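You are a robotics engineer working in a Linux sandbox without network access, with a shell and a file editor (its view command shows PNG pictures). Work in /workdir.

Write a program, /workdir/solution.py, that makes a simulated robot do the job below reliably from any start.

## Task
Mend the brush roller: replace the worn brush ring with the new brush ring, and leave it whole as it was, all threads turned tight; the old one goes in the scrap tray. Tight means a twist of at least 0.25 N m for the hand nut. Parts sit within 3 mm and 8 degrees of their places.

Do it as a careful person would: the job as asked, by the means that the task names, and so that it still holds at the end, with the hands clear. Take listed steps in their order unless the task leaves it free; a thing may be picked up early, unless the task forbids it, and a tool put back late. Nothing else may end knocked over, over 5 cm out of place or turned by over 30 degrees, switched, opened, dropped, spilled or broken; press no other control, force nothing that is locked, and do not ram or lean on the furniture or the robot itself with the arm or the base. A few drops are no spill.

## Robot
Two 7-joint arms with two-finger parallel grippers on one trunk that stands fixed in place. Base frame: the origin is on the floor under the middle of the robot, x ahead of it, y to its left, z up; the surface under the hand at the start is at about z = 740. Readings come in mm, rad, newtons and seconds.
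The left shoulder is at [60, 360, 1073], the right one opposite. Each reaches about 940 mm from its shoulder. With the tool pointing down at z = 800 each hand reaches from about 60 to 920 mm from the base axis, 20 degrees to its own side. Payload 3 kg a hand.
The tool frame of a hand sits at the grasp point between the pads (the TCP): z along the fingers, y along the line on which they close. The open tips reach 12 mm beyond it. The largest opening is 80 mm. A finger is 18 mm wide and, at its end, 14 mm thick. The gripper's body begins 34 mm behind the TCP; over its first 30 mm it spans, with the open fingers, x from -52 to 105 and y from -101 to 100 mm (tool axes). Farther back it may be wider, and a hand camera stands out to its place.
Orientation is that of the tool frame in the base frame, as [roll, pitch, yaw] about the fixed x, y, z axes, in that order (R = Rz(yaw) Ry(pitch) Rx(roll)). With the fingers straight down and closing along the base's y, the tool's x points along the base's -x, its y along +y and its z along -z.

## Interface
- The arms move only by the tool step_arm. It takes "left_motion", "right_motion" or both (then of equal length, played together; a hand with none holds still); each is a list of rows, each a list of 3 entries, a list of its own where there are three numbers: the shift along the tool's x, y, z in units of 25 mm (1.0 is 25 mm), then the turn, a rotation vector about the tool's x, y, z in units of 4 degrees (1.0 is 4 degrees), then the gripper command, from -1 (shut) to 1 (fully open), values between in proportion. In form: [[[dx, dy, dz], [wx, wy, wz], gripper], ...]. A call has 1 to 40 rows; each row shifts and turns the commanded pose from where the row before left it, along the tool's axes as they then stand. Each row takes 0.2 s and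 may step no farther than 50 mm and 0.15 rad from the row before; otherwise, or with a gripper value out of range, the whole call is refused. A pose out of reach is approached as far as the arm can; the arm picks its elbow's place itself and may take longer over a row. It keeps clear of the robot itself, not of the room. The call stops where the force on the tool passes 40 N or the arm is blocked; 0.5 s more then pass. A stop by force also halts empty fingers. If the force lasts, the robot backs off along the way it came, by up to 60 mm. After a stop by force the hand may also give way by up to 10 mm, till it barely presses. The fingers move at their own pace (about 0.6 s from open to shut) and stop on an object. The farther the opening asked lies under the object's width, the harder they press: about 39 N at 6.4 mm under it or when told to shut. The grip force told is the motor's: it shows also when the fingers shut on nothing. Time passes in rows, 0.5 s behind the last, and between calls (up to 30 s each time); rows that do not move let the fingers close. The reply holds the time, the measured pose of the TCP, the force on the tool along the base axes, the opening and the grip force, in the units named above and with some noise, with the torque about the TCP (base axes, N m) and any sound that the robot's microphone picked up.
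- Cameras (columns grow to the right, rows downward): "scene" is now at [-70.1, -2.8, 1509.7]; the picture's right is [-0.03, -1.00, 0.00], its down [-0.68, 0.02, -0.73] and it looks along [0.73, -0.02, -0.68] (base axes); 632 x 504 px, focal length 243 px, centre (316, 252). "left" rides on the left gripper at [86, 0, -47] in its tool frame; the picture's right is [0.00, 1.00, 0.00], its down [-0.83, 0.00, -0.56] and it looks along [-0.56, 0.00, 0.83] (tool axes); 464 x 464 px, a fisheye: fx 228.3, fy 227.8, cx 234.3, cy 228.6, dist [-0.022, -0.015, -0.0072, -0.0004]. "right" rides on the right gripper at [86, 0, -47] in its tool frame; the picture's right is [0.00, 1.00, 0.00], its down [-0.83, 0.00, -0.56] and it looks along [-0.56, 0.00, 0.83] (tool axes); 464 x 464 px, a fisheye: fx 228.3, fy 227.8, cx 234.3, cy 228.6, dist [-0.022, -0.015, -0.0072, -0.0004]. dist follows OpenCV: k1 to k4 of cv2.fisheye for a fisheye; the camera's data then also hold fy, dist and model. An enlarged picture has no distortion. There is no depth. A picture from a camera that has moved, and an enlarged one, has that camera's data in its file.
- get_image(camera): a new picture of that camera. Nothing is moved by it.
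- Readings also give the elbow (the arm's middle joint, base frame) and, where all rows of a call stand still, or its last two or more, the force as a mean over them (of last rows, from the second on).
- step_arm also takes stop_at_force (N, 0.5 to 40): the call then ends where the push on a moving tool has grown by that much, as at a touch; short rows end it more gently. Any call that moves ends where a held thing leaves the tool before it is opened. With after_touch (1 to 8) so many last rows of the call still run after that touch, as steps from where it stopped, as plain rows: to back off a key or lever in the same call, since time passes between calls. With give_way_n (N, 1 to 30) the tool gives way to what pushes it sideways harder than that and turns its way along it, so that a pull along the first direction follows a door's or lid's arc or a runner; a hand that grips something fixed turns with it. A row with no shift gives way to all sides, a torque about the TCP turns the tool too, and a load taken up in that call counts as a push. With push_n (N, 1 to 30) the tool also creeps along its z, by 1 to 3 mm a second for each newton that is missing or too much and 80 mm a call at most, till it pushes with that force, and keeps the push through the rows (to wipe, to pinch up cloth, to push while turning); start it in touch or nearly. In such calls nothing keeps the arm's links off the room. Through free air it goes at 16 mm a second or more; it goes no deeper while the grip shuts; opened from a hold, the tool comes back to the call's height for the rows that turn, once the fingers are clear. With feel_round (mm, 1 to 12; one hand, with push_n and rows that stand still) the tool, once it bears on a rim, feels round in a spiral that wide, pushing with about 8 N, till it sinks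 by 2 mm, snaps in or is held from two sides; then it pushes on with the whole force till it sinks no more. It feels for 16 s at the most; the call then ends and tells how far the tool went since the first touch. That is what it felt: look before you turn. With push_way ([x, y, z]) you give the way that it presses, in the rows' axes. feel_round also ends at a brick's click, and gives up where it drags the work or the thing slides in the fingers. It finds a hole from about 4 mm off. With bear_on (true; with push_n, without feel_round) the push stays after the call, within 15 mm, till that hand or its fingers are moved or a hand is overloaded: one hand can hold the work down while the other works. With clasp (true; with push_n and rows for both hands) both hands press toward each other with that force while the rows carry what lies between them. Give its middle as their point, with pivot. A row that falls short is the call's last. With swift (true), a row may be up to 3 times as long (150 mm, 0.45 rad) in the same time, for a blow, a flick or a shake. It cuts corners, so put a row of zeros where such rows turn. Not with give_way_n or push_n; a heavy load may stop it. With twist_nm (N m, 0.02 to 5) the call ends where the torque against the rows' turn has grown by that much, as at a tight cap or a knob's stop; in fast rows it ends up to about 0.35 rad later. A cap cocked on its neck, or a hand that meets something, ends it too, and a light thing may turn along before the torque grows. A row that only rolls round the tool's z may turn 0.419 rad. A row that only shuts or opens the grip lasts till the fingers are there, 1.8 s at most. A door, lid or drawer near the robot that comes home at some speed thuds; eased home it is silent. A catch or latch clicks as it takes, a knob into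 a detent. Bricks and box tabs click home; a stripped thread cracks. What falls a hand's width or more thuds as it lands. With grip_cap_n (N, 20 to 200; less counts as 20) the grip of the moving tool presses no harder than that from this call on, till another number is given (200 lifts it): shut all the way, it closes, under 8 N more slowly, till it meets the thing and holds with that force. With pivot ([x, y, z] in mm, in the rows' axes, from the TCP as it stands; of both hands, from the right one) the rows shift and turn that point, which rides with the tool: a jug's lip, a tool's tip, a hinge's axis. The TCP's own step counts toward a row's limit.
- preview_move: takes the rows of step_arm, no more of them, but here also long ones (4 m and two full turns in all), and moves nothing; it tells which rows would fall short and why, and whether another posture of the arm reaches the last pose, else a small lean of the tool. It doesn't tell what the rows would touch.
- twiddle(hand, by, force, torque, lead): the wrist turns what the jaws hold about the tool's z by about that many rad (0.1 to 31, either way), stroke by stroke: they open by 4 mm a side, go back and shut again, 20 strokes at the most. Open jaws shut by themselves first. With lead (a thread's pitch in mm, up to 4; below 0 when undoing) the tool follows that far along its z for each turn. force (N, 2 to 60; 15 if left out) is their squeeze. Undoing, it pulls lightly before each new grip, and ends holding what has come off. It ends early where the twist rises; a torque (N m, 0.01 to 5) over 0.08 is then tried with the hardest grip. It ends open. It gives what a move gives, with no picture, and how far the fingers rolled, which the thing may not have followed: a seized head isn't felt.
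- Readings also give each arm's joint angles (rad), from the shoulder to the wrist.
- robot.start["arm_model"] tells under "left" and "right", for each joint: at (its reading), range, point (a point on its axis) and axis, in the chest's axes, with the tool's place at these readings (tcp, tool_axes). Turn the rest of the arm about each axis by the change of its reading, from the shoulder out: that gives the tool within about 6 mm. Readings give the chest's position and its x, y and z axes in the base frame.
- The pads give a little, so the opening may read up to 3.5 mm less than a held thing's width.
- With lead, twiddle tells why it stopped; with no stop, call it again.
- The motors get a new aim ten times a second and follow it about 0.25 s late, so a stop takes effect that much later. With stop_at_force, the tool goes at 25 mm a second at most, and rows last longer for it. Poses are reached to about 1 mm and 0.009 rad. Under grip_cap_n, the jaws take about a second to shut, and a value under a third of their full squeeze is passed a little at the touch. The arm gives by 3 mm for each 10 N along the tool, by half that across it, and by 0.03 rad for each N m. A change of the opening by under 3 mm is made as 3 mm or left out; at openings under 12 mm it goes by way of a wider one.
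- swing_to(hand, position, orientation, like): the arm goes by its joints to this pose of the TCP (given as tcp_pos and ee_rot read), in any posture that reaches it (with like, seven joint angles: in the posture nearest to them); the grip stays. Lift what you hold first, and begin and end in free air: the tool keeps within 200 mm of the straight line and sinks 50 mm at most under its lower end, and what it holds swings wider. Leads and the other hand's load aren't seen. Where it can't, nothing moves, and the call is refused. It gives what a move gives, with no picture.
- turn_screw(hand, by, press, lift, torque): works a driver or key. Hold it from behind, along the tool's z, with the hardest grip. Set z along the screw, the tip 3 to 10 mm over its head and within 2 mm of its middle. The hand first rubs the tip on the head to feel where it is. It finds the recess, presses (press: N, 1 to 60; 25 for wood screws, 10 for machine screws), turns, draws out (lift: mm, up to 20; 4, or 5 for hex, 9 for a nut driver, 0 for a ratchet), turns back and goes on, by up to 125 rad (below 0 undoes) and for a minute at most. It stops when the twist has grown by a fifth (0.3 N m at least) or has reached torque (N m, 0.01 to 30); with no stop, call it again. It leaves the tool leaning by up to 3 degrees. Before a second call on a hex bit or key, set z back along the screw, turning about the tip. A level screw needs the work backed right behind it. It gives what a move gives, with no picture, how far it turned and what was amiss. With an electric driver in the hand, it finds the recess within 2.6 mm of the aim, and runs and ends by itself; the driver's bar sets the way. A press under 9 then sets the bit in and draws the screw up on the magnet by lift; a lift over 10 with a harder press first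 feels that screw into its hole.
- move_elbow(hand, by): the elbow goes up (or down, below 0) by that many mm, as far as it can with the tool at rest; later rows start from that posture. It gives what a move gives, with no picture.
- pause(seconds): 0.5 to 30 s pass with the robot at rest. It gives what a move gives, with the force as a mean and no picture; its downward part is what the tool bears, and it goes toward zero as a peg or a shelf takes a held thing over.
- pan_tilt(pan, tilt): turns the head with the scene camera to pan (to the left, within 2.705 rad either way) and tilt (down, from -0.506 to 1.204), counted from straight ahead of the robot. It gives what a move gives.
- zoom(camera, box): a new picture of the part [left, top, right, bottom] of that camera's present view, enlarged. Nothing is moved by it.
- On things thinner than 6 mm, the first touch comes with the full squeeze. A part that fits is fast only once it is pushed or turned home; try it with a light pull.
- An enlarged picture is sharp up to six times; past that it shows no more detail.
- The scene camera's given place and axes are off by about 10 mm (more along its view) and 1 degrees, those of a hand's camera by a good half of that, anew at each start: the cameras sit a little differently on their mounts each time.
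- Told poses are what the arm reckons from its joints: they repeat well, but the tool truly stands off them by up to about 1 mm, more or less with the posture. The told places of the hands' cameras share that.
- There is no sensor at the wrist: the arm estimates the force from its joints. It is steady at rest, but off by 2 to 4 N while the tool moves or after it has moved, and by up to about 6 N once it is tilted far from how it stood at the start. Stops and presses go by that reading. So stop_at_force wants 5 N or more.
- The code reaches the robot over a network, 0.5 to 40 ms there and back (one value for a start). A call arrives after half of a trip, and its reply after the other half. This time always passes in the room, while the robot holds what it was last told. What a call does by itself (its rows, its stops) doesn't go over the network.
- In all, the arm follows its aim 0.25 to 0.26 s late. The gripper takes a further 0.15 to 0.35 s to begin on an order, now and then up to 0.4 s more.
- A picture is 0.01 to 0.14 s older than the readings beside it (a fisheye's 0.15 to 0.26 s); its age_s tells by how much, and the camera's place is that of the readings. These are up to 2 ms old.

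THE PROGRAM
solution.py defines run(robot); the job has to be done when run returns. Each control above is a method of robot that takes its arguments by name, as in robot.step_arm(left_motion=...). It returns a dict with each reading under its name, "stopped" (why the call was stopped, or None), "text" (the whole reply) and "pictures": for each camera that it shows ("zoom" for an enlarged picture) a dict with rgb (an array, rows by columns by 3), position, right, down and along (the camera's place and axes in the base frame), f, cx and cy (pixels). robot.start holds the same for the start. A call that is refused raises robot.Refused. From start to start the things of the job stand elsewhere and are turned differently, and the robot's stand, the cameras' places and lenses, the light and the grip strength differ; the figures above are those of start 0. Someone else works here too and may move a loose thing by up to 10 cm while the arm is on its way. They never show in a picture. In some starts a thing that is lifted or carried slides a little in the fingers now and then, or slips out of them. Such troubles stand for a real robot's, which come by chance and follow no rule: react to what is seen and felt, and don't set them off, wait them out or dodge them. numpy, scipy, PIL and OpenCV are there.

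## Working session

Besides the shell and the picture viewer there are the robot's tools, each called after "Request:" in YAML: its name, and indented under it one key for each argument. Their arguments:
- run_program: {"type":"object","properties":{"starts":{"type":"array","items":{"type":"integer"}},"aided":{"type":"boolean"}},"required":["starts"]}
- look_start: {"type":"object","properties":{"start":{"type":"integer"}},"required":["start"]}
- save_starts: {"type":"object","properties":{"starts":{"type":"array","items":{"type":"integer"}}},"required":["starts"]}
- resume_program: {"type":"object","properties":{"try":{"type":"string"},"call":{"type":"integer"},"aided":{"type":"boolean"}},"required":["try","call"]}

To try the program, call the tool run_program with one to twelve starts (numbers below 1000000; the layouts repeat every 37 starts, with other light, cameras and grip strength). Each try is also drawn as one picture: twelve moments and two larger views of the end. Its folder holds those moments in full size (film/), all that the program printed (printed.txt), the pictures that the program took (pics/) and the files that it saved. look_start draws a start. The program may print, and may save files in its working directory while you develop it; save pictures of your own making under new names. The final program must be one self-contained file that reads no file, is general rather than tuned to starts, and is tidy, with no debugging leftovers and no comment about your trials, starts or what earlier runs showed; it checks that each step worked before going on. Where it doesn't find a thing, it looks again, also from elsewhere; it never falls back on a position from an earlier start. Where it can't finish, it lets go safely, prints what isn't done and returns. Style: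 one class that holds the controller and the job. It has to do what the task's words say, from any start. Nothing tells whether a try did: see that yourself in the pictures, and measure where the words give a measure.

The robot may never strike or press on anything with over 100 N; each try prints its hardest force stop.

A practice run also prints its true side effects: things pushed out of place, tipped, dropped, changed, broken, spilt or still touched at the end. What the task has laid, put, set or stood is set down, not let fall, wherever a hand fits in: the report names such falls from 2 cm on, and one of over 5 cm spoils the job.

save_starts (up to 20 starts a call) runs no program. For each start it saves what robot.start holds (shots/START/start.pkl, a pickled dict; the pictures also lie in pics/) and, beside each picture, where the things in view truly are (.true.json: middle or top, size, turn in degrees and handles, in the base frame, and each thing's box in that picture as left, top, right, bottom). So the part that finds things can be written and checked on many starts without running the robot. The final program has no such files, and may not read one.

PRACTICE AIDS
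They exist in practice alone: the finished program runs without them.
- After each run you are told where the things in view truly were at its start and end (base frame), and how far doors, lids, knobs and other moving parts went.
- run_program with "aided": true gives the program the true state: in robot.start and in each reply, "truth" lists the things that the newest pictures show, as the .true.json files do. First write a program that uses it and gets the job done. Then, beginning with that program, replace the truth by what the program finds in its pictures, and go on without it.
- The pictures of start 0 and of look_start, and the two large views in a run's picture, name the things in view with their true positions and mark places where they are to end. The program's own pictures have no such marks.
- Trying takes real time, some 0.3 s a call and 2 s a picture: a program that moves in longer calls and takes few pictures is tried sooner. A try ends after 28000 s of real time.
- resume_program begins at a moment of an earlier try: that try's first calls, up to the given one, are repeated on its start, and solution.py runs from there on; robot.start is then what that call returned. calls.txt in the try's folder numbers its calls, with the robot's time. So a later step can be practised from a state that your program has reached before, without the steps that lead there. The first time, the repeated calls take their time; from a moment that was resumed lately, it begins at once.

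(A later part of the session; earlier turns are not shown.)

```bash
cd /workdir && sed -n 420,900p dev/job.py
```

```text
            return False
        for share in np.linspace(0, 1, 25 if turns_far else 9):
            stance = at_height(between(start, goal, share), height)
            balls = [self.hand_balls(stance, 80)]
            if hold:
                kind = KINDS[hold.name]
                balls.append([np.r_[stance.point - up(10), kind.radius + kind.offset]])
            wrist = stance.point - 214 * tool_pose(stance)[1][:, 2]
            if (self.clearance(np.vstack(balls), obstacles) < 15
                    or self.clearance(np.array([np.r_[wrist, 160]]), obstacles) < 0):
                return False
        return self.posture(at_height(goal, height), all_the_way=True) is not None

    def can_take(self, stance, opening=80, without=None, room=12):
        """Whether the arm reaches a stance, and the hover over it, without touching anything."""
        obstacles = self.obstacles(without)
        balls = self.hand_balls(stance, opening)
        if (balls[balls[:, 3] == 0, 2].min() < self.bench + 3
                or self.clearance(balls, obstacles) < room):
            return False
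        hover = at_height(stance, self.ceiling(stance))
        for bow in (BOWS[0], BOWS[-1]):
            posture = self.posture(stance, bow)
            if posture and self.posture(hover, bow):
                break
        else:
            return False
        points, hinges = posture
        elbow, wrist = points[3], points[4]
        forearm = [np.r_[wrist + s * (elbow - wrist) + offset * hinges[5], radius]
                   for s in (0, 0.2, 0.4) for offset, radius in ((0, 62), (-85, 48))]
        return self.clearance(np.array(forearm), obstacles) > room + 8

    def grip_stance(self, hand, name, top, heading, lean, tilt=0.0):
        """The stance in which the pads bite a part; tilt is the lean of the part's own axis."""
        kind, slant, axes = KINDS[name], np.radians(lean - tilt), tool_axes(heading, tilt)
        tip = ((PAD_EDGE - [0, GRIP_AHEAD]) @ [abs(np.sin(slant)), np.cos(slant)]).max()
        return Stance(hand, top + axes @ [0, kind.offset, kind.bite - tip], float(heading), float(lean))

    def open_for(self, name):
        kind = KINDS[name]
        return min(kind.width + (8 if kind.offset else 22), 80)

    def fits(self, hand, name, top, heading, lean, tilt=0.0, room=12):
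        stance = self.grip_stance(hand, name, top, heading, lean, tilt)
        return self.can_take(stance, self.open_for(name), name, room)

    def rule_out(self, point, radius):
        """Keeps parts from being laid round a point."""
        inside = apart(self.bare, point) < radius
        self.bare[inside, 2] = np.minimum(self.bare[inside, 2], 1)

    def free_spots(self, name, near):
        """Where on the bare bench a part's top could come to lie, near and roomy spots first."""
        kind = KINDS[name]
        obstacles = self.obstacles(name)
        spots = self.bare[self.bare[:, 2] > kind.radius + 30]
        cost = np.linalg.norm(spots[:, :2] - near[:2], axis=1) - 1.5 * np.minimum(spots[:, 2], 130)
        for spot in spots[np.argsort(cost)[:900], :2]:
            if self.room_round(name, spot, obstacles) > 30:
                yield np.r_[spot, self.bench + kind.height]

    # ------------------------------------------------------------------ pictures

    def view(self, camera, picture):
        """A picture with its camera's pose, corrected by what is known of the mount."""
        axes = np.column_stack([picture["right"], picture["down"], picture["along"]])
        error = self.mount_error[camera]
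        origin = picture["position"] + axes @ error[:3]
        if camera == "scene":
            origin = origin + self.scene_shift
        return View(camera, picture, origin, axes @ rotation(error[3:]))

    def snap(self, camera):
        return self.view(camera, self.robot.get_image(camera=camera)["pictures"][camera])

    def close_up(self, hand, middle, radius):
        """An enlarged picture of the level disc round a point, by a hand's camera."""
        position, axes = self.measured_pose(hand)
        shift, turn = self.mount[hand]
        lens = dict(self.robot.start["pictures"][hand], position=position + axes @ shift)
        lens["right"], lens["down"], lens["along"] = (axes @ turn).T
        rim = [middle + spin(angle)[:, 0] * radius for angle in range(0, 360, 30)]
        pixels = self.project(self.view(hand, lens), np.array(rim))
        centre = (pixels.max(axis=0) + pixels.min(axis=0)) / 2
        size = lens["rgb"].shape[0]
        half = np.clip(np.ptp(pixels, axis=0).max() / 2, size / 12, size / 3)
        centre = np.clip(centre, half + 1, size - half - 1)
        box = [int(round(edge)) for edge in np.r_[centre - half, centre + half]]
        return self.view(hand, self.robot.zoom(camera=hand, box=box)["pictures"]["zoom"])

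    def project(self, view, points):
        picture = view.picture
        ray = (points - view.origin) @ view.axes
        off_axis = np.maximum(np.linalg.norm(ray[..., :2], axis=-1), 1e-9)
        if picture.get("model") == "fisheye":
            angle = np.arctan2(off_axis, ray[..., 2])
            bent = angle * (1 + sum(k * angle ** (2 * i + 2) for i, k in enumerate(picture["dist"])))
            scale = np.where(angle < 1.1, bent / off_axis, 1e3)
        else:
            scale = 1 / np.maximum(ray[..., 2], 1e-3)
        focal = [picture["f"], picture.get("fy", picture["f"])]
        return ray[..., :2] * scale[..., None] * focal + [picture["cx"], picture["cy"]]

    @staticmethod
    def cast(view, points, middle):
        """Where a camera sees points on the level plane through a point, counted from that point."""
        rays = points - view.origin
        return (view.origin + rays * (middle[2] - view.origin[2]) / rays[..., 2:] - middle)[..., :2]

    def rectify(self, view, middle, half, step):
        """The log colours of a level square round a point (NaN out of view)."""
        pixels = self.project(view, square(middle, half, step)) - 0.5
        blur = max(0.6, 0.5 * step * view.picture["f"] / np.linalg.norm(middle - view.origin))
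        image = cv2.GaussianBlur(view.picture["rgb"].astype(np.float32), (0, 0), blur)
        return cv2.remap(np.log(image + 8), np.clip(pixels, -10, 1e4).astype(np.float32), None,
                         cv2.INTER_LINEAR, borderValue=(np.nan,) * 3)

    def learn_wood(self, view, middle):
        """Notes the commonest tint round a point, the bench's; all colours are judged against it."""
        plane = self.rectify(view, np.r_[middle[:2], self.bench], 300, CELL).reshape(-1, 3)
        tints = (plane - plane[:, 1:2])[np.isfinite(plane[:, 1])][:, [0, 2]]
        likes = [np.linalg.norm(tints - tint, axis=1) < 0.05 for tint in tints[::97]]
        self.wood[view.camera] = np.median(tints[max(likes, key=np.sum)], axis=0)

    def colours(self, view, middle, half, step):
        """Masks of each colour over a level square."""
        plane = self.rectify(view, middle, half, step)
        red, blue = ((plane - plane[..., 1:2])[..., [0, 2]] - self.wood[view.camera]).transpose(2, 0, 1)
        wood, brown = np.hypot(red, blue) < 0.085, (red > -0.15) & (red < 0.3) & (abs(blue) < 0.25)
        shade = np.median(plane[wood, 1]) if wood.any() else 0.0
        return {"seen": np.isfinite(red),
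                "wood": wood,
                "brown": brown,
                "dark": brown & (plane[..., 1] < shade - 0.45),
                "red": (red > 0.15) & (blue > -0.1) & (red + blue > 0.35),
                "orange": (red > 0.18) & (blue < -0.08) & (blue > -red - 0.35),
                "yellow": (blue < -0.35) & (abs(red) < 0.3),
                "brass": (blue < -0.2) & (red > -0.3),
                "green": (red < -0.4) & (blue < 0.3),
                "grey": (red > -0.36) & (red < -0.06) & (blue > 0.1)}

    def colour_share(self, view, middle, half, step, colour, band):
        """For each place of a part's top, the share of a band round it that has the colour."""
        inner, outer, depth = band
        radius = apart(square(np.zeros(3), outer, step), np.zeros(2))
        kernel = ((radius >= inner) & (radius <= outer)).astype(np.float32)
        mask = self.colours(view, middle - up(depth), half, step)[colour].astype(np.float32)
        return cv2.filter2D(mask, -1, kernel / kernel.sum(), borderType=cv2.BORDER_CONSTANT)

    def edges(self, view, middle, half, step):
        """Edge directions over a level square as doubled angles, evened out in contrast."""
        plane = self.rectify(view, middle, half, step)
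        dx, dy = (np.nan_to_num(d) for d in np.gradient(cv2.GaussianBlur(plane, (0, 0), 1), axis=(0, 1)))
        energy = (dx * dx + dy * dy).sum(axis=2)
        norm = 0.5 * energy + cv2.GaussianBlur(energy, (0, 0), 3) + 1e-4
        return np.dstack([(dy * dy - dx * dx).sum(axis=2), -2 * (dx * dy).sum(axis=2)]) / norm[..., None]

    @staticmethod
    def doubled(tangents):
        return np.column_stack([tangents[:, 0] ** 2 - tangents[:, 1] ** 2,
                                2 * tangents[:, 0] * tangents[:, 1]])

    @staticmethod
    def peak(score, middle, step):
        index = np.unravel_index(np.argmax(score), score.shape)
        return middle + np.r_[(np.array(index) - len(score) // 2) * step, 0], float(score[index])

    def match(self, view, name, middle, reach, step):
        """The best match of a part's outline and colour within reach of a point."""
        kind = KINDS[name]
        half, span = reach + kind.radius + 4, int(kind.radius / step) + 3
        fields = {depth: self.edges(view, middle - up(depth), half, step)
                  for depth in {line[2] for line in kind.outline}}
        grid = square(middle, half, step)
        weight = (apart(grid, middle) <= reach) * 1.0
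        for known, place in self.lying.items():
            weight *= known == name or apart(grid, place.top) > 30
        if kind.colour:
            share = self.colour_share(view, middle, half, step, kind.colour, kind.band)
            weight *= np.clip(share / 0.4, 0, 1)
        best = Place(middle)
        for yaw in np.arange(0, kind.period or 1, 6.0):
            turn, score = spin(yaw)[:2, :2], 0
            for points, tangents, depth in kind.outline:
                kernel = np.zeros((2 * span + 1, 2 * span + 1, 2), np.float32)
                cells = np.round(points @ turn.T / step).astype(int) + span
                np.add.at(kernel, tuple(cells.T), self.doubled(tangents @ turn.T) / len(points))
                score += sum(cv2.filter2D(fields[depth][..., i], -1, kernel[..., i]) for i in (0, 1))
            top, value = self.peak(score * weight / len(kind.outline), middle, step)
            if value > best.score:
                best = Place(top, yaw, score=value)
        return best

    def refine(self, view, name, place, free="xyw"):
        """Fits a part's outline closely; free names what may change: x, y, z, w (yaw), t (tilt)."""
        kind = KINDS[name]
        chosen = [i for i, key in enumerate("xyzwtt") if key in free and (key != "w" or kind.period)]
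        start = np.r_[place.top, place.yaw, place.tilt]
        unit = np.array([1.0, 1.0, 3.0, 3.0, 3.0, 3.0])
        for step in (0.5, 0.25):
            middle = start[:3].copy()
            fields = {depth: self.edges(view, middle - up(depth), kind.radius + 8, step)
                      for depth in {line[2] for line in kind.outline}}

            def misfit(change):
                pose = start.copy()
                pose[chosen] += change * unit[chosen]
                turn = rotation(np.radians([pose[4], pose[5], 0])) @ spin(pose[3])
                total = 0.0
                for points, tangents, depth in kind.outline:
                    line = points @ turn[:, :2].T - depth * turn[:, 2] + pose[:3]
                    cells = self.cast(view, line, middle - up(depth)) / step + len(fields[depth]) // 2
                    found = cv2.remap(fields[depth], cells[None, :, ::-1].astype(np.float32), None,
                                      cv2.INTER_LINEAR)[0]
                    total += (found * self.doubled(tangents @ turn[:2, :2].T)).sum(axis=1).mean()
                return -total / len(kind.outline)

            simplex = np.vstack([np.zeros(len(chosen)), step * np.eye(len(chosen))])
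            fit = minimize(misfit, simplex[0], method="Nelder-Mead",
                           options={"initial_simplex": simplex, "xatol": 0.02, "fatol": 1e-3})
            start[chosen] += fit.x * unit[chosen]
        return Place(start[:3], wrap(start[3], kind.period), start[4:], -fit.fun)

    def sight(self, hand, name, top, reach=12, free="xyw"):
        """Looks for a part near a point with a hand's camera; None if it is not there."""
        if reach > 30:
            view = self.close_up(hand, top, KINDS[name].radius + reach)
            top, reach = self.match(view, name, top, reach, 1.0).top, 10
        view = self.close_up(hand, top, KINDS[name].radius + reach + 4)
        rough = self.match(view, name, top, reach, 0.6)
        place = self.refine(view, name, rough, free)
        return place if min(rough.score, place.score) > 0.25 else None

    def fit_solid(self, views, name, middle):
        """The pose in which a part's shape best covers its colours; it scores if it also stands out."""
        kind, half = KINDS[name], 110
        rim = np.array([spin(angle)[:, 0] for angle in range(0, 360, 15)])
        cylinders = [np.vstack([radius * rim + up(depth - kind.height / 2) for depth in (upper, lower)])
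                     for radius, upper, lower, _ in kind.solid]
        evidence = []
        for view in views:
            masks = self.colours(view, middle, half, 1.0)
            evidence.append(np.array([0.0 * masks["wood"]] + [2.0 * masks[c[3]] - 1 for c in kind.solid]))

        def painted(pose):
            axes = tool_axes(*pose[3:])
            for view, maps in zip(views, evidence):
                labels = np.zeros(maps.shape[1:], np.uint8)
                eye = (view.origin - pose[:3]) @ axes[:, 2]
                for index in np.argsort([-abs(eye - points[:, 2].mean()) for points in cylinders]):
                    cells = self.cast(view, cylinders[index] @ axes.T + pose[:3], middle) + half
                    hull = cv2.convexHull((16 * cells[:, ::-1]).astype(np.int32))
                    cv2.fillConvexPoly(labels, hull, int(index) + 1, shift=4)
                yield labels, maps

        def cover(pose):
            return np.concatenate([maps[(labels[labels > 0], *np.nonzero(labels))]
                                   for labels, maps in painted(pose)])

        bounds = [(middle[0] - 45, middle[0] + 45), (middle[1] - 45, middle[1] + 45),
                  (self.bench + kind.height / 2 - 2, self.bench + 60), (-270, 270), (0, 180)]
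        pose = differential_evolution(lambda pose: -cover(pose).sum(), bounds, strategy="rand1bin",
                                      popsize=12, maxiter=70, recombination=0.9, polish=False, seed=0).x
        top = pose[:3] - tool_axes(*pose[3:])[:, 2] * kind.height / 2
        widest = kind.solid.index(max(kind.solid)) + 1
        around = np.concatenate([maps[widest, (cv2.dilate(labels, np.ones((31, 31))) > 0) & (labels == 0)]
                                 for labels, maps in painted(pose)])
        return Place(top, 0.0, -pose[4] * spin(pose[3])[:2, 1], cover(pose).mean() - np.mean(around > 0))

    def look_down_on(self, point, height):
        """Brings a hand's camera over a point, the working hand's if it can; gives the hand."""
        above = np.r_[point[:2], self.bench + height]
        ways = [*product(self.hands(), (130, 90, 200, 270, 330), [35.0], [0]),
                *product(self.hands(), [180], (0.0, -15.0), (0, 80))]
        for hand, heading, lean, short in ways:
            stance = Stance(hand, above - [short, 0, 0], -heading * SIDE[hand], lean)
            if self.can_take(stance):
                self.use(hand)
                self.travel(stance)
                return hand
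        return self.look_down_on(point, TRAVEL) if height < TRAVEL else None

    def viewpoints(self, hand, top):
        stances = [Stance(hand, top + up(height), -heading * SIDE[hand], lean)
                   for heading, lean, height in VIEWPOINTS]
        return [stance for stance in stances if self.can_take(stance, room=15)]

    def look_round(self, hand, top, radius):
        """Close-ups of the surroundings of a point from as many sides as a hand can get to."""
        views = []
        for stance in self.viewpoints(hand, top):
            with suppress(Trouble):
                self.travel(stance)
                views.append(self.close_up(hand, top, radius))
        return views

    def fit_mount(self, hand, rays, top):
        """Corrects a hand camera's mount until its rays meet; gives that point and their misses."""
        def misfit(values):
            self.mount_error[hand] = values[:6] * [1, 1, 1, 0.01, 0.01, 0.01]
            errors = [values[:3] / 15, values[3:6] / 2.5, [(values[8] - top[2]) / 8]]
            for picture, ray in rays:
                view = self.view(hand, picture)
                seen = (values[6:] - view.origin) @ view.axes
                errors.append(seen[:2] - ray[:2] * seen[2] / ray[2])
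            return np.concatenate(errors)

        fit = least_squares(misfit, np.r_[np.zeros(6), top], loss="soft_l1", f_scale=0.6)
        return fit.x[6:], np.abs(misfit(fit.x)[7:]).reshape(-1, 2).max(axis=1)

    def calibrate(self, hand, name, top):
        """Finds how a hand's camera sits from several views of one part; gives the part's top."""
        pictures = [view.picture for view in self.look_round(hand, top, KINDS[name].radius + 24)]
        found = top
        for reach in (22, 4):
            rays = []
            for view in (self.view(hand, picture) for picture in pictures):
                place = self.refine(view, name, self.match(view, name, found, reach, 0.6), "xyzw")
                if place.score > 0.25:
                    rays.append((view.picture, (place.top - view.origin) @ view.axes))
            found, misses = self.fit_mount(hand, rays, top)
        if np.sum(misses < 1.5) < max(3, 0.7 * len(pictures)):
            self.mount_error[hand] = np.zeros(6)
            return None
        self.calibrated.add(hand)
        return found

    def calibrate_on_bench(self, hand):
        """Calibrates a hand's camera on a level part, first on that seen from the most sides."""
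        tops = {name: place.top for name, place in self.lying.items() if not place.tilt.any()}
        names = sorted(tops, key=lambda name: -len(self.viewpoints(hand, tops[name])))
        return any(self.calibrate(hand, name, tops[name]) is not None for name in names)

    # ------------------------------------------------------------------ the bench as a whole

    def find_roller(self, view, middle):
        """The nut's top: a red knob over two green rings."""
        score = self.colour_share(view, middle + up(NUT_TOP), 800, CELL, "red", (0, 16, 4))
        toward = np.r_[(view.origin - middle)[:2], 0]
        for height in (45, 133):
            front = middle + up(height) + 45 * toward / np.linalg.norm(toward)
            score = score * self.colour_share(view, front, 800, CELL, "green", (0, 14, 0))
        top, value = self.peak(score, middle + up(NUT_TOP), CELL)
        return Place(top, score=value) if value > 0.1 else None

    def find_ring(self, view, middle, roller):
        """The new ring: green bristles round a pale hub, away from the roller."""
        middle = middle + up(RING_HEIGHT)
        score = (self.colour_share(view, middle, 800, CELL, "green", (28, 44, 16))
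                 * self.colour_share(view, middle, 800, CELL, "grey", (0, 22, 2))
                 * (0.3 + self.colour_share(view, middle, 800, CELL, "wood", (62, 76, 20))))
        score[apart(square(middle, 800, CELL), roller) < 85] = 0
        top, value = self.peak(score, middle, CELL)
        return Place(top, score=value) if value > 0.2 else None

    def find_tray(self, view, middle, half):
        """The scrap tray: a yellow box with bare bench round it; its top is its floor."""
        middle = np.r_[middle[:2], self.bench + TRAY[2] * 0.6]
        masks = self.colours(view, middle, half, CELL)
        evidence = masks["yellow"].astype(np.float32) - masks["wood"]
        grid = square(np.zeros(3), 136, CELL)[..., :2]
        best = None
        for yaw in range(0, 180, 6):
            beyond = (np.abs(grid @ spin(yaw)[:2, :2]) - np.array(TRAY[:2]) / 2).max(axis=2)
            kernel = ((beyond < 0) / np.sum(beyond < 0)
                      - ((beyond > 0) & (beyond < 25)) / np.sum(beyond < 0)).astype(np.float32)
            score = cv2.filter2D(evidence, -1, kernel, borderType=cv2.BORDER_CONSTANT)
            inside = cv2.filter2D(masks["yellow"].astype(np.float32), -1, np.maximum(kernel, 0))
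            top, value = self.peak(score * (inside > 0.3), middle, CELL)
            if value > (best.score if best else 0.5):
                best = Place(np.r_[top[:2], self.bench + TRAY_FLOOR], yaw, score=value)
        return best

    def hidden(self, view, grid, margin):
        """Which points of a level grid lie at or behind the roller, the tray or a known part."""
        hidden = np.zeros(grid.shape[:2], bool)
        obstacles = self.obstacles()
        for x, y, radius, top in obstacles[:len(obstacles) - len(self.clutter)]:
            for z in np.r_[np.arange(self.bench, top, 20), top]:
                stretch = (view.origin[2] - grid[0, 0, 2]) / (view.origin[2] - z)
                shadow = view.origin[:2] + stretch * ([x, y] - view.origin[:2])
                hidden |= apart(grid, shadow) < stretch * radius + margin
        return hidden

    def wood_behind(self, views, middle):
        """Which points of a level grid have bare bench behind them, in the first view that has them."""
        wood = False
        for view in reversed(views):
            masks = self.colours(view, middle, REACH, CELL)
            wood = np.where(masks["seen"], masks["wood"], wood)
        return wood

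    def map_bench(self, views):
        """Notes the bare parts of the bench, and everything else on it as clutter."""
        middle = np.r_[self.shaft.top[0], 0, self.bench]
        grid = square(middle, REACH, CELL)
        bare = cv2.medianBlur(self.wood_behind(views, middle).astype(np.uint8), 5)
        known = self.hidden(views[0], grid, 24) | (apart(grid, self.tray.top) < 155)
        room = cv2.distanceTransform(bare, cv2.DIST_L2, 5) * CELL
        self.bare = np.dstack([grid[..., :2], room])[::5, ::5].reshape(-1, 3)
        standing = (bare == 0) & ~known
        heights = np.zeros(bare.shape)
        for height in range(15, 256, 15):
            heights[standing] = height
            standing &= ~self.wood_behind(views, middle + up(height))
        heights = cv2.dilate(heights, np.ones((4, 4)))[::4, ::4]
        cells = grid[::4, ::4, :2][heights > 0]
        clutter = np.column_stack([cells, np.full(len(cells), 10), self.bench + heights[heights > 0]])
        self.clutter = clutter[cells[:, 0] > middle[0] - 280]

    def survey(self):
        """Finds roller, new ring and tray with the head's camera; gives the view that shows them."""
        middle = np.array([700.0, 0.0, self.bench])
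        for pan, tilt in ((0.0, 0.75), (0.0, 0.8), (0.4, 0.75), (-0.4, 0.75), (0.0, 0.6)):
            self.robot.pan_tilt(pan=pan, tilt=tilt)
            view = self.snap("scene")
            self.learn_wood(view, middle)
            self.shaft = self.find_roller(view, middle)
            self.tray = self.find_tray(view, middle, 800)
            ring = self.shaft and self.find_ring(view, middle, self.shaft.top)
            if ring and self.tray:
                self.lying["new ring"] = ring
                return view
            for hand in SIDE:
                self.retire(hand)
        raise Trouble("roller, new ring and scrap tray were not all found")

    def get_bearings(self):
        """Surveys the bench, chooses the working hand and measures the roller with its camera."""
        views = [self.survey()]
        self.map_bench(views)
        for hand in SIDE:
            self.learn_wood(self.view(hand, self.robot.start["pictures"][hand]), self.shaft.top)
            self.retire(hand)
            views.append(self.snap(hand))
        self.worker = "left" if self.shaft.top[1] > 0 else "right"
        hand = self.look_down_on(self.shaft.top, TRAVEL + 40)
        place = hand and self.sight(hand, "hand nut", self.shaft.top, 80)
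        self.use(self.worker)
        top = place and self.calibrate(self.worker, "hand nut", place.top)
        if top is None:
            self.retire(self.worker)
            raise Trouble("the hand nut is not seen clearly on the roller")
        shift = np.r_[(top - self.shaft.top)[:2], top[2] - NUT_TOP - self.bench]
        self.bench += shift[2]
        self.scene_shift += shift
        self.shaft = Place(np.r_[top[:2], self.bench + STUD_TOP])
        self.tray = self.tray._replace(top=self.tray.top + shift)
        self.lying["new ring"] = Place(self.lying["new ring"].top + shift)
        self.map_bench([self.view(view.camera, view.picture) for view in views])

    # ------------------------------------------------------------------ finding parts

    def hands(self):
        """Both hands, the working one first."""
        return self.worker, other(self.worker)

    def use(self, hand):
        """Clears the other hand out of the way."""
        self.retire(other(hand))

    def seat(self, name):
        """Where a part's top is in the whole roller."""
        above = STACK[:STACK.index("worn ring" if name == "new ring" else name)]
        return np.r_[self.shaft.top[:2], self.bench + NUT_TOP - sum(KINDS[n].height for n in above)]

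    @staticmethod
    def plain_heading(hand, lean):
        return -SIDE[hand] * (90.0 if lean > 25 else 180.0)

    @staticmethod
    def headings(hand, first):
        """The headings that the wrist allows, those whole sixths of a turn from the first foremost."""
        turns = sorted(range(-330, 331, 15), key=lambda turn: (turn % 60 != 0, abs(turn)))
        return [first + turn for turn in turns if 75 <= -SIDE[hand] * (first + turn) <= 400]

    def over_shaft(self, name, height=TRAVEL):
        hand, lean = self.worker, KINDS[name].lean
        point = np.r_[self.shaft.top[:2], self.bench + height]
        return Stance(hand, point, self.plain_heading(hand, lean), lean)
```

```bash
cd /workdir && sed -n 900,1500p dev/job.py
```

```text
        return Stance(hand, point, self.plain_heading(hand, lean), lean)

    def is_at_seat(self, name, top):
        """A part that catches on the way down does so well over its seat; the nut by its thread."""
        return abs(top[2] - self.seat(name)[2]) < (4.5 if name == "hand nut" else 8)

    def find_on_shaft(self, name):
        """Looks for a part on the shaft, at its seat or caught higher up; None if it is not there."""
        hand, seat = self.worker, self.seat(name)
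        self.use(hand)
        self.travel(self.over_shaft(name))
        best, enough = None, 0.35 if name == "spacer" else 0.55     # the shaft hides the spacer's bore
        for height in np.arange(seat[2], self.bench + STUD_TOP + KINDS[name].height, 9):
            free = "xyzwt" if height > seat[2] else "xyzw"
            place = self.sight(hand, name, np.r_[seat[:2], height], 6, free)
            if place and place.score > (best.score if best else enough):
                best = place
                if self.is_at_seat(name, place.top):
                    return place._replace(top=np.r_[place.top[:2], seat[2]])
        return best

    def is_seated(self, name):
        place = self.find_on_shaft(name)
        return place is not None and self.is_at_seat(name, place.top)

    def inspect(self, name, hand, heading, lean):
        """Hovers over where a loose part should lie and finds it there."""
        top = self.lying[name].top
        self.use(hand)
        if hand not in self.calibrated and not self.calibrate_on_bench(hand):
            self.lose(name, top, f"is not seen clearly by the {hand} hand")
        self.travel(Stance(hand, top + up(75), heading, lean))
        place = self.sight(hand, name, top) or self.sight(hand, name, top, 40)
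        if place is None or place.score < 0.45:
            self.calibrated &= {self.worker}
            self.lose(name, top, "is not where it lay")
        self.lying[name] = place
        return place

    def check_neighbours(self, point):
        """Looks whether the parts round a point still lie where they did."""
        hand = self.look_down_on(point, TRAVEL)
        for name, place in list(self.lying.items()):
            if hand and apart(place.top, point) < 260 and not self.sight(hand, name, place.top):
                self.lost[name.removeprefix(UPTURNED)] = self.lying.pop(name).top

    def candidates(self, hand, name, middle):
        """Points within a hand's view at which a lost part may lie."""
        kind = KINDS[name]
        middle = np.r_[middle[:2], self.bench + kind.height]
        view = self.close_up(hand, middle, 200)
        places = [self.match(view, side, middle, 150, 1.0) for side in self.sides(name)]
        points = [place.top for place in sorted(places, key=lambda p: -p.score) if place.score > 0.3]
        middle = middle - up(kind.height / 2)
        grid = square(middle, 170, 2.0)
        mask = self.colours(view, middle, 170, 2.0)[max(kind.solid)[3]] & ~self.hidden(view, grid, 4)
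        share = cv2.blur(mask.astype(np.float32), (int(kind.radius),) * 2)
        bare = self.bare[self.bare[:, 2] > 0]
        for _ in range(4):
            point, value = self.peak(share, middle, 2.0)
            share[apart(grid, point) < 60] = 0
            if value > 0.2 and apart(bare, point).min() < 15 + 60 * (apart(point, self.shaft.top) < 200):
                points.append(point)
        return [point for point in points if apart(self.clutter, point).min(initial=np.inf) > 10]

    @staticmethod
    def sides(name):
        return [side for side in (name, UPTURNED + name) if side in KINDS]

    def best_side(self, name, fit):
        """Which side of a part is up, by the better of two fits; gives that side and its place."""
        fits = [(side, fit(side)) for side in self.sides(name)]
        return max((pair for pair in fits if pair[1]), key=lambda pair: pair[1].score,
                   default=(name, Place(None)))

    def examine(self, name, point):
        """Looks closely at what may be a lost part and notes how it lies; False if it is not that."""
        kind = KINDS[name]
        top = np.r_[point[:2], self.bench + kind.height]
        hand = self.look_down_on(top, 130)
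        if hand is None:
            return False
        side, place = self.best_side(name, lambda side: self.sight(hand, side, top, 30, "xyzwt"))
        if place.score > 0.55 and np.linalg.norm(place.tilt) < 6:
            level = place.top[2] if place.top[2] > top[2] + 5 and hand in self.calibrated else top[2]
            self.lying[side] = Place(np.r_[place.top[:2], level], place.yaw)
            return True
        if place.score > 0.75 and np.linalg.norm(place.tilt) < 30:
            self.lying[side] = place
            return True
        views = self.look_round(hand, top + up(20), kind.radius + 60)
        solid = self.fit_solid(views[::len(views) // 4 + 1], name, top) if len(views) > 1 else None
        if solid is None or solid.score < 0.4:
            return False
        angle = np.linalg.norm(solid.tilt)
        axis = rotation(np.radians([*solid.tilt, 0]))[:, 2]
        side, place = name, solid
        if angle > 105:
            side = self.sides(name)[-1]
            place = Place(solid.top - kind.height * axis, tilt=solid.tilt * (1 - 180 / angle))
        if np.linalg.norm(place.tilt) < 35:
            view = min(views, key=lambda view: apart(view.origin, place.top))
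            closer = self.best_side(name, lambda side: max(
                (self.refine(view, side, place._replace(yaw=yaw), "xyzwt") for yaw in range(0, 60, 15)),
                key=lambda fit: fit.score))
            side, place = closer if closer[1].score > 0.5 else (side, place)
        self.lying[side] = place
        return True

    def search(self, name, near):
        """Looks for a part on the bench from one place after another, ever farther from a point."""
        for shift in ([0, 0, 0], [90, 90, 0]):
            tried = []
            lookouts = square(near + shift, 2 * REACH, 180).reshape(-1, 3)
            for lookout in sorted(lookouts, key=lambda point: apart(point, near)):
                on_bench = apart(self.bare[self.bare[:, 2] > 0], lookout).min() < 100
                hand = on_bench and self.look_down_on(lookout, TRAVEL)
                for point in self.candidates(hand, name, lookout) if hand else ():
                    if all(apart(point, earlier) > 25 for earlier in tried):
                        tried.append(point)
                        if self.examine(name, point):
                            return
        raise LookupError(f"the {name} is nowhere on the bench")

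    # ------------------------------------------------------------------ handling parts

    def downward_grips(self, name, place, hands=SIDE, leans=LEANS):
        """The ways to take a level part from above, the plainest first."""
        for room in (12, 2):
            for lean in [KINDS[name].lean] if KINDS[name].offset else leans:
                for hand in sorted(hands, key=lambda hand: -SIDE[hand] * place.top[1]):
                    plain = self.plain_heading(hand, lean)
                    for heading in self.headings(hand, plain + wrap(place.yaw - plain, 60)):
                        if self.fits(hand, name, place.top, heading, lean, room=room):
                            yield hand, heading, lean

    def enter_bore(self, goal, kind):
        """Lowers one finger into a part's bore, probing round for it, and the other past its rim."""
        aside = tool_pose(goal)[1][:, 1] * ((self.gap(goal.hand) + FINGER) / 2 - kind.offset)
        points = square(goal.point + aside, 2, 1).reshape(-1, 3)
        self.travel(raised(goal, 60))
        for point in sorted(points, key=lambda point: apart(point, goal.point + aside)):
            probe = goal._replace(point=point)
            if not self.move(raised(probe, kind.bite + 4), STEADY, TOUCH) or self.move(probe, 1.0, 6):
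                return

    def grasp(self, name, place, hand, heading, lean, tilt=0.0):
        """Comes down on a part and shuts the jaws on it."""
        goal = self.grip_stance(hand, name, place.top, heading, lean, tilt)
        self.set_jaws(hand, self.open_for(name))
        if KINDS[name].offset:
            self.enter_bore(goal, KINDS[name])
        else:
            self.travel(raised(goal, 60))
            self.move(goal, STEADY, TOUCH)
        if self.stance(hand).point[2] < goal.point[2] + 5:
            self.set_jaws(hand, 0)
            if abs(self.gap(hand) - KINDS[name].width) < 4:
                self.held[hand] = Hold(name, lean - tilt, place.yaw - heading)
                self.lying.pop(name, None)
                return
            self.set_jaws(hand, self.open_for(name))
        self.rise(hand, goal.point[2] + 60)
        self.give_up_on(name, place.top, "was missed by the jaws")

    def drags(self, name):
        """Pairs of stances between which the fingertips can draw a part away from what it touches."""
        top, tilt = self.lying[name].top, self.lying[name].tilt
        obstacles, downhill = self.obstacles(name), rotation(np.radians([*tilt, 0]))[:, 2]

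        def merit(way):
            rooms = [self.room_round(name, top + share * way, obstacles) for share in (0.3, 0.6, 1)]
            return 3 * way @ downhill + np.minimum(rooms, 30).sum()

        ways = [DRAG * spin(angle)[:, 0] for angle in range(0, 360, 15)]
        ways = [way for way in ways if self.bare[np.argmin(apart(self.bare, top + way)), 2] > 0]
        ways = sorted(ways, key=merit, reverse=True)[:6]
        for way, lean, hand, heading in product(ways, LEANS[:4], self.hands(), range(90, 391, 45)):
            ends = [Stance(hand, top + shift + up(8), -heading * SIDE[hand], lean) for shift in (0, way)]
            if all(self.can_take(end, 0, name, 2) for end in ends):
                yield ends

    def drag_clear(self, name):
        """Draws a part that cannot be gripped into the open; it then has to be found anew."""
        start, end = next(self.drags(name), (None, None))
        if start is None:
            raise Trouble(f"the {name} is out of reach")
        hand = start.hand
        self.use(hand)
        self.set_jaws(hand, 0)
        self.travel(raised(start, 60))
        touched = not self.move(at_height(start, self.bench + 12), STEADY, 6)
        if touched:
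            to_tool = self.aim[hand][1].T
            step = (to_tool @ (end.point - start.point) / 25, np.zeros(3))
            self.play(hand, [step] * 25, push_n=TOUCH, push_way=(to_tool @ up(-1)).tolist())
            self.aim[hand] = self.measured_pose(hand)
        self.rise(hand, start.point[2] + 60)
        self.give_up_on(name, start.point, "had to be drawn into the open")

    def give_up_on(self, name, near, how):
        """Forgets where a part is that the fingers have disturbed, and checks its neighbours."""
        self.lying.pop(name, None)
        self.check_neighbours(near)
        self.lose(name, near, how)

    def pick_up(self, name, hands=SIDE, leans=LEANS):
        """Takes a level part from above; gives the hand that holds it."""
        for _ in range(3):
            grip = next(self.downward_grips(name, self.lying[name], hands, leans), None)
            if grip is None:
                break
            place = self.inspect(name, *grip)
            closer = next(self.downward_grips(name, place, [grip[0]], leans), None)
            if closer:
                self.grasp(name, place, *closer)
                return grip[0]
        self.drag_clear(name)

    def release(self, hand):
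        self.set_jaws(hand, self.open_for(self.held.pop(hand).name))

    def set_down(self, top, hand, heading, lean):
        """Carries the held part until its top is at a point and lets go; False if that is taken."""
        name = self.held[hand].name
        goal = self.grip_stance(hand, name, top, heading, lean)
        self.travel(raised(goal, 50))
        if self.move(raised(goal, 10), STEADY, TOUCH):
            self.move(raised(goal, -4), SLOW, TOUCH)
        landed = self.stance(hand).point[2] < goal.point[2] + 12
        if landed:
            self.release(hand)
            self.lying[name] = Place(top)
        self.rise(hand, goal.point[2] + 75)
        if landed:
            self.inspect(name, hand, heading, lean)
        return landed

    def park(self, hand):
        """Lays the held part upright on the bench, where and how it is best taken up again."""
        name, slant, yaw = self.held[hand]
        kind, lean = KINDS[name], float(np.clip(slant, -25, max(55, KINDS[name].lean)))
        self.use(hand)
        if apart(self.stance(hand).point, self.shaft.top) < 15:
            self.rise(hand, self.bench + STUD_TOP + kind.height + 3, STEADY, 20)
        plain = self.plain_heading(hand, lean)
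        heading = plain + wrap(self.shaft.yaw - yaw - plain, kind.period)
        if name == "worn ring":
            later, near = self.tray_grip(), (self.tray.top + [400, 0, 0]) / 2
        else:
            later, near = (self.worker, *self.over_shaft(name)[2:]), self.shaft.top - [150, 0, 0]
        now = (hand, heading, lean)
        for grips in ([now, later], [now]):
            for spot in self.free_spots(name, near):
                if all(self.fits(grip[0], name, spot, *grip[1:]) for grip in grips):
                    if self.set_down(spot, *now):
                        return
                    self.rule_out(spot, kind.radius + 70)
                    raise Trouble(f"something is in the way where the {name} was to go")
        raise Trouble(f"there is no room to lay the {name}")

    def stand_up(self, name):
        """Takes a part that lies askew and lays it down level."""
        place, kind = self.lying[name], KINDS[name]
        angle, toward = np.linalg.norm(place.tilt), np.degrees(np.arctan2(place.tilt[0], -place.tilt[1]))
        steepest = 80 if kind.radius < 30 else 60
        slants = [kind.lean] if kind.offset else sorted(range(-30, steepest + 1, 10), key=abs)
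        if kind.offset and angle < 30 and any(self.drags(name)):
            self.drag_clear(name)
        for room, slant, hand, sign in product((12, 2), slants, self.hands(), (1, -1)):
            heading = -245 * SIDE[hand] + wrap(toward + 90 - 90 * sign + 245 * SIDE[hand], 360)
            grip = (heading, sign * angle + slant, sign * angle)
            if -40 < grip[1] < 75 and self.fits(hand, name, place.top, *grip, room):
                self.use(hand)
                self.grasp(name, place, hand, *grip)
                return self.park(hand)
        self.drag_clear(name)

    def meeting(self, giver, taken):
        """The stances in which a hand offers its part with a level axis and the other takes it."""
        given, slant, _ = self.held[giver]
        taker, end = other(giver), np.array([0, SIDE[giver] * KINDS[taken].height / 2, 0])
        spots = list(islice(self.free_spots(taken, np.array([480.0, 0.0])), 0, 80, 4))
        heading, tilt = (-270 * SIDE[giver], -90) if slant > 25 else (-90 * SIDE[giver], 90)
        for height, spot in product((150, 200, TRAVEL), spots):
            middle = np.r_[spot[:2], self.bench + height]
            offer = self.grip_stance(giver, given, middle + end, heading, slant + tilt, tilt)
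            take = self.grip_stance(taker, taken, middle - end, -90 * SIDE[taker], 90, 90)
            if all(self.can_take(drawn_aside(*way)) for way in product((offer, take), (0, 45, 90))):
                return offer, take
        raise Trouble(f"there is no room to turn the {taken} over")

    def turn_over(self, given, taken):
        """Passes a part from one hand to the other, which lays it down the other way up."""
        for hand in SIDE:
            self.retire(hand)
        giver = self.pick_up(given)
        taker = other(giver)
        offer, take = self.meeting(giver, taken)
        self.travel(offer)
        self.set_jaws(taker, self.open_for(taken))
        self.travel(drawn_aside(take, 90))
        if self.move(take, STEADY, TOUCH):
            self.set_jaws(taker, 0)
        keeper = taker if abs(self.gap(taker) - KINDS[taken].width) < 4 else giver
        if keeper == taker:
            self.release(giver)
            self.held[taker] = Hold(taken, 0.0, 0.0)
        else:
            self.set_jaws(taker, 80)
        self.go(drawn_aside(self.stance(other(keeper)), 90), STEADY, 15)
        self.park(keeper)

    def recover(self):
        """Empties the hands, finds what has gone astray and sets it the right way up."""
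        for hand in list(self.held):
            self.park(hand)
        for _ in range(12):
            askew = [name for name, place in self.lying.items() if np.linalg.norm(place.tilt) > 6]
            upturned = [name for name in self.lying if name.startswith(UPTURNED)]
            if self.lost:
                name, near = next(iter(self.lost.items()))
                for hand in SIDE:
                    self.rise(hand, min(self.stance(hand).point[2] + 30, self.bench + TRAVEL), STEADY, 15)
                    self.set_jaws(hand, 80)
                over_shaft = name == self.topmost and apart(near, self.shaft.top) < 90
                if not (over_shaft and self.find_on_shaft(name)):
                    self.search(name, near)
                del self.lost[name]
            elif askew:
                self.stand_up(askew[0])
            elif upturned:
                self.turn_over(upturned[0], upturned[0].removeprefix(UPTURNED))
            else:
                return
        raise Trouble("the parts on the bench cannot be put in order")

    def attempt(self, step, *arguments):
        """Repeats a step until it works; each step can begin from wherever its part is."""
        for left in reversed(range(TRIES)):
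            try:
                self.recover()
                return step(*arguments)
            except Trouble as trouble:
                if not left:
                    raise
                print("trying again:", trouble)

    # ------------------------------------------------------------------ steps of the job

    def twiddle(self, until, **options):
        """Turns the nut stroke by stroke; True once the robot gives the awaited reason to stop."""
        hand = self.worker
        for _ in range(4):
            self.reading = self.robot.twiddle(hand=hand, force=30, **options)
            self.aim[hand] = self.measured_pose(hand)
            self.opening[hand] = 0.0 if self.reading[hand + "_finger_force"] > 5 else self.gap(hand)
            if until in (self.reading["stopped"] or ""):
                return True
        return False

    def unscrew(self, place):
        """Turns the nut off the stud, or lifts it off if it only lies on top."""
        hand, name = self.worker, "hand nut"
        if self.nut_axis is None:
            self.nut_axis = place.top[:2]
        heading = self.over_shaft(name).heading + wrap(place.yaw, 60)
        self.set_jaws(hand, self.open_for(name))
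        grip = self.grip_stance(hand, name, place.top, heading, 0)
        self.go(grip, STEADY, TOUCH)
        loose = False
        if not self.is_at_seat(name, place.top):
            self.set_jaws(hand, 0)
            loose = self.move(raised(grip, 12), SLOW, TOUCH)
        if not loose and not self.twiddle("come off", by=-31, lead=-PITCH):
            raise Trouble("the hand nut does not come off")
        self.set_jaws(hand, 0)
        self.held[hand] = Hold(name, 0.0, 0.0)

    def work_on(self, name):
        self.topmost, self.stack = name, self.seat(name)[2] - self.bench

    def take_off(self, name):
        """Takes the topmost part off the shaft and lays it on the bench."""
        self.work_on(name)
        if name in self.lying:
            return
        place = self.find_on_shaft(name)
        if place is None:
            self.lose(name, self.shaft.top, "is not seen on the roller")
        if name == "hand nut":
            self.unscrew(self.sight(self.worker, name, place.top) or place)
        else:
            self.grasp(name, place._replace(yaw=self.shaft.yaw), self.worker, *self.over_shaft(name)[2:])
        self.park(self.worker)

    def measure_shaft(self):
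        """Finds the bare shaft's axis and how its hexagon is turned."""
        self.use(self.worker)
        self.travel(self.over_shaft("shaft", STUD_TOP + 25))
        place = self.sight(self.worker, "shaft", self.shaft.top, 8)
        if place is None:
            raise Trouble("the shaft's tip is not seen")
        self.shaft = place

    def tray_grip(self):
        for grip in self.downward_grips("worn ring", Place(self.tray.top + up(RING_HEIGHT))):
            return grip
        raise Trouble("no hand reaches the scrap tray")

    def look_for_tray(self, hand, heading, lean):
        """Finds the tray anew with a hand's camera, or else with the head's."""
        behind = self.tray.top - 50 * spin(heading)[:, 0]
        stance = Stance(hand, np.r_[behind[:2], self.bench + TRAVEL], heading, lean)
        self.travel(stance if self.can_take(stance) else at_height(stance._replace(point=self.tray.top),
                                                                   self.bench + TRAVEL))
        tray = self.find_tray(self.snap(hand), self.tray.top, 280)
        if tray is None:
            self.retire(hand)
            tray = self.find_tray(self.snap("scene"), self.tray.top, 400)
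        if tray is None:
            raise Trouble("the scrap tray is not seen")
        self.tray = tray

    def scrap(self):
        """Lays the worn ring in the scrap tray."""
        name = "worn ring"
        hand, heading, lean = self.tray_grip()
        if not any(self.downward_grips(name, self.lying[name], [hand], [lean])):
            self.park(self.pick_up(name))
        self.pick_up(name, [hand], [lean])
        self.look_for_tray(hand, heading, lean)
        top = self.tray.top + up(RING_HEIGHT)
        heading = next((h for h in self.headings(hand, heading)
                        if self.fits(hand, name, top, h, lean, room=6)), None)
        if heading is None or not self.set_down(top, hand, heading, lean):
            raise Trouble("the worn ring does not go into the scrap tray")
        if not self.is_scrapped():
            raise Trouble("the worn ring is not in the scrap tray")

    def is_scrapped(self):
        """Looks whether the worn ring lies well within the tray."""
        hand, heading, lean = self.tray_grip()
        top = self.lying["worn ring"].top
        self.use(hand)
        self.look_for_tray(hand, heading, lean)
        if not self.sight(hand, "worn ring", top):
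            self.lose("worn ring", top, "is not where it lay")
        inside = (top - self.tray.top) @ spin(self.tray.yaw)
        return np.abs(inside[:2]).max() < min(TRAY[:2]) / 2 - 30

    def check_scrap(self):
        if not self.is_scrapped():
            self.scrap()

    def grip_heading(self, name):
        """A heading for taking a loose part so that it will fit the shaft; None if there is none."""
        kind, place = KINDS[name], self.lying[name]
        first = self.over_shaft(name).heading + wrap(place.yaw - self.shaft.yaw, kind.period)
        for turn in (0, 60, -60, 120) if kind.period else (0, 20, -20, 45, 70):
            heading = first - turn * SIDE[self.worker]
            if self.fits(self.worker, name, place.top, heading, kind.lean, room=7):
                return heading
        return None

    def take_up(self, name):
        """Takes a loose part in the grip with which it goes on the shaft."""
        hand, lean = self.worker, KINDS[name].lean
        for _ in range(4):
            heading = self.grip_heading(name)
            if heading is None:
                self.rule_out(self.lying[name].top, 60)
                self.park(self.pick_up(name))
                continue
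            place = self.inspect(name, hand, heading, lean)
            heading = self.grip_heading(name)
            if heading is not None:
                return self.grasp(name, place, hand, heading, lean)
        raise Trouble(f"the {name} cannot be taken up")

    def line_up(self, name):
        """Brings the held part over the shaft's tip; gives the stance in which it will be seated."""
        hand, kind = self.worker, KINDS[name]
        self.travel(self.over_shaft(name))
        now = self.stance(hand)
        bite = self.grip_stance(hand, name, np.zeros(3), now.heading, now.lean).point
        place = self.sight(hand, name, now.point - bite, 10, "xyzwt")
        if place is None or np.linalg.norm(place.tilt) > 4:
            raise Trouble(f"the {name} has shifted in the fingers")
        position, axes = self.measured_pose(hand)
        offset = position + GRIP_AHEAD * axes[:, 2] - place.top
        turn = wrap(self.shaft.yaw - place.yaw, kind.period)
        seat = self.seat(name) if kind.lean else np.r_[self.nut_axis, self.seat(name)[2]]
        goal = now._replace(point=seat + spin(turn) @ offset, heading=now.heading + turn)
        self.go(at_height(goal, self.bench + STUD_TOP + kind.height + 8))
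        return goal

    def slide_on(self, name):
        """Lowers the held part down the shaft and lets go of it on its seat."""
        hand, tip = self.worker, self.bench + STUD_TOP + KINDS[name].height
        for _ in range(2):
            goal = self.line_up(name)
            entered = at_height(goal, max(tip - 36, goal.point[2] + 8))
            if self.move(entered, SLOW, TOUCH) and self.move(raised(goal, 8), STEADY, TOUCH):
                self.move(raised(goal, -7), SLOW, TOUCH)
            if self.stance(hand).point[2] < goal.point[2] + 11:
                return self.release(hand)
            self.rise(hand, tip + 3, STEADY, 20)
        raise Trouble(f"the {name} does not go down the shaft")

    def screw_on(self):
        """Sets the held nut on the stud and turns it until it is tight."""
        hand, goal = self.worker, self.line_up("hand nut")
        self.move(raised(goal, 5), SLOW, 6)
        if self.stance(hand).point[2] > goal.point[2] + 13:
            self.hold_still(hand, 3, push_n=8, feel_round=4)
            self.aim[hand] = self.measured_pose(hand)
            self.check_hold(hand)
        if self.stance(hand).point[2] > goal.point[2] + 13:
            raise Trouble("the hand nut does not find the stud")
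        del self.held[hand]
        if not self.twiddle("torque", by=31, lead=PITCH, torque=NUT_TORQUE):
            raise Trouble("the hand nut does not get tight")

    def put_on(self, name):
        """Takes a loose part and fits it in its place on the roller."""
        self.work_on(name)
        if name not in self.lying:
            if name != "hand nut" and self.is_seated(name):
                return
            self.take_off(name)
        self.take_up(name)
        if name == "hand nut":
            self.screw_on()
        else:
            self.slide_on(name)
        if not self.is_seated(name):
            raise Trouble(f"the {name} is not seen in its place")

    def let_go(self):
        """Leaves nothing in the hands and takes them out of the way."""
        for hand in list(self.held):
            with suppress(Trouble, self.robot.Refused):
                self.park(hand)
        for hand in SIDE:
            with suppress(Trouble, self.robot.Refused):
                if hand in self.held:
                    self.move(at_height(self.stance(hand), self.bench + 8), STEADY, TOUCH)
                    self.release(hand)
            with suppress(Trouble, self.robot.Refused):
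                self.set_jaws(hand, 80)
                self.retire(hand)

    def run(self):
        steps = [("find the roller, the new ring and the tray", self.get_bearings)]
        steps += [(f"take off the {name}", self.take_off, name) for name in STACK]
        steps += [("measure the shaft", self.measure_shaft), ("scrap the worn ring", self.scrap)]
        steps += [(f"put on the {name}", self.put_on, name) for name in ["new ring"] + STACK[-2::-1]]
        steps += [("check that the worn ring is still in the tray", self.check_scrap)]
        try:
            while steps:
                self.attempt(*steps[0][1:])
                steps.pop(0)
            print("done: the roller has its new ring and the worn one is in the scrap tray")
        except (Trouble, LookupError, self.robot.Refused) as trouble:
            print(f"stopped, as {trouble}; not done:", ", ".join(step[0] for step in steps))
        finally:
            self.let_go()


def run(robot):
    BrushRollerJob(robot).run()
```

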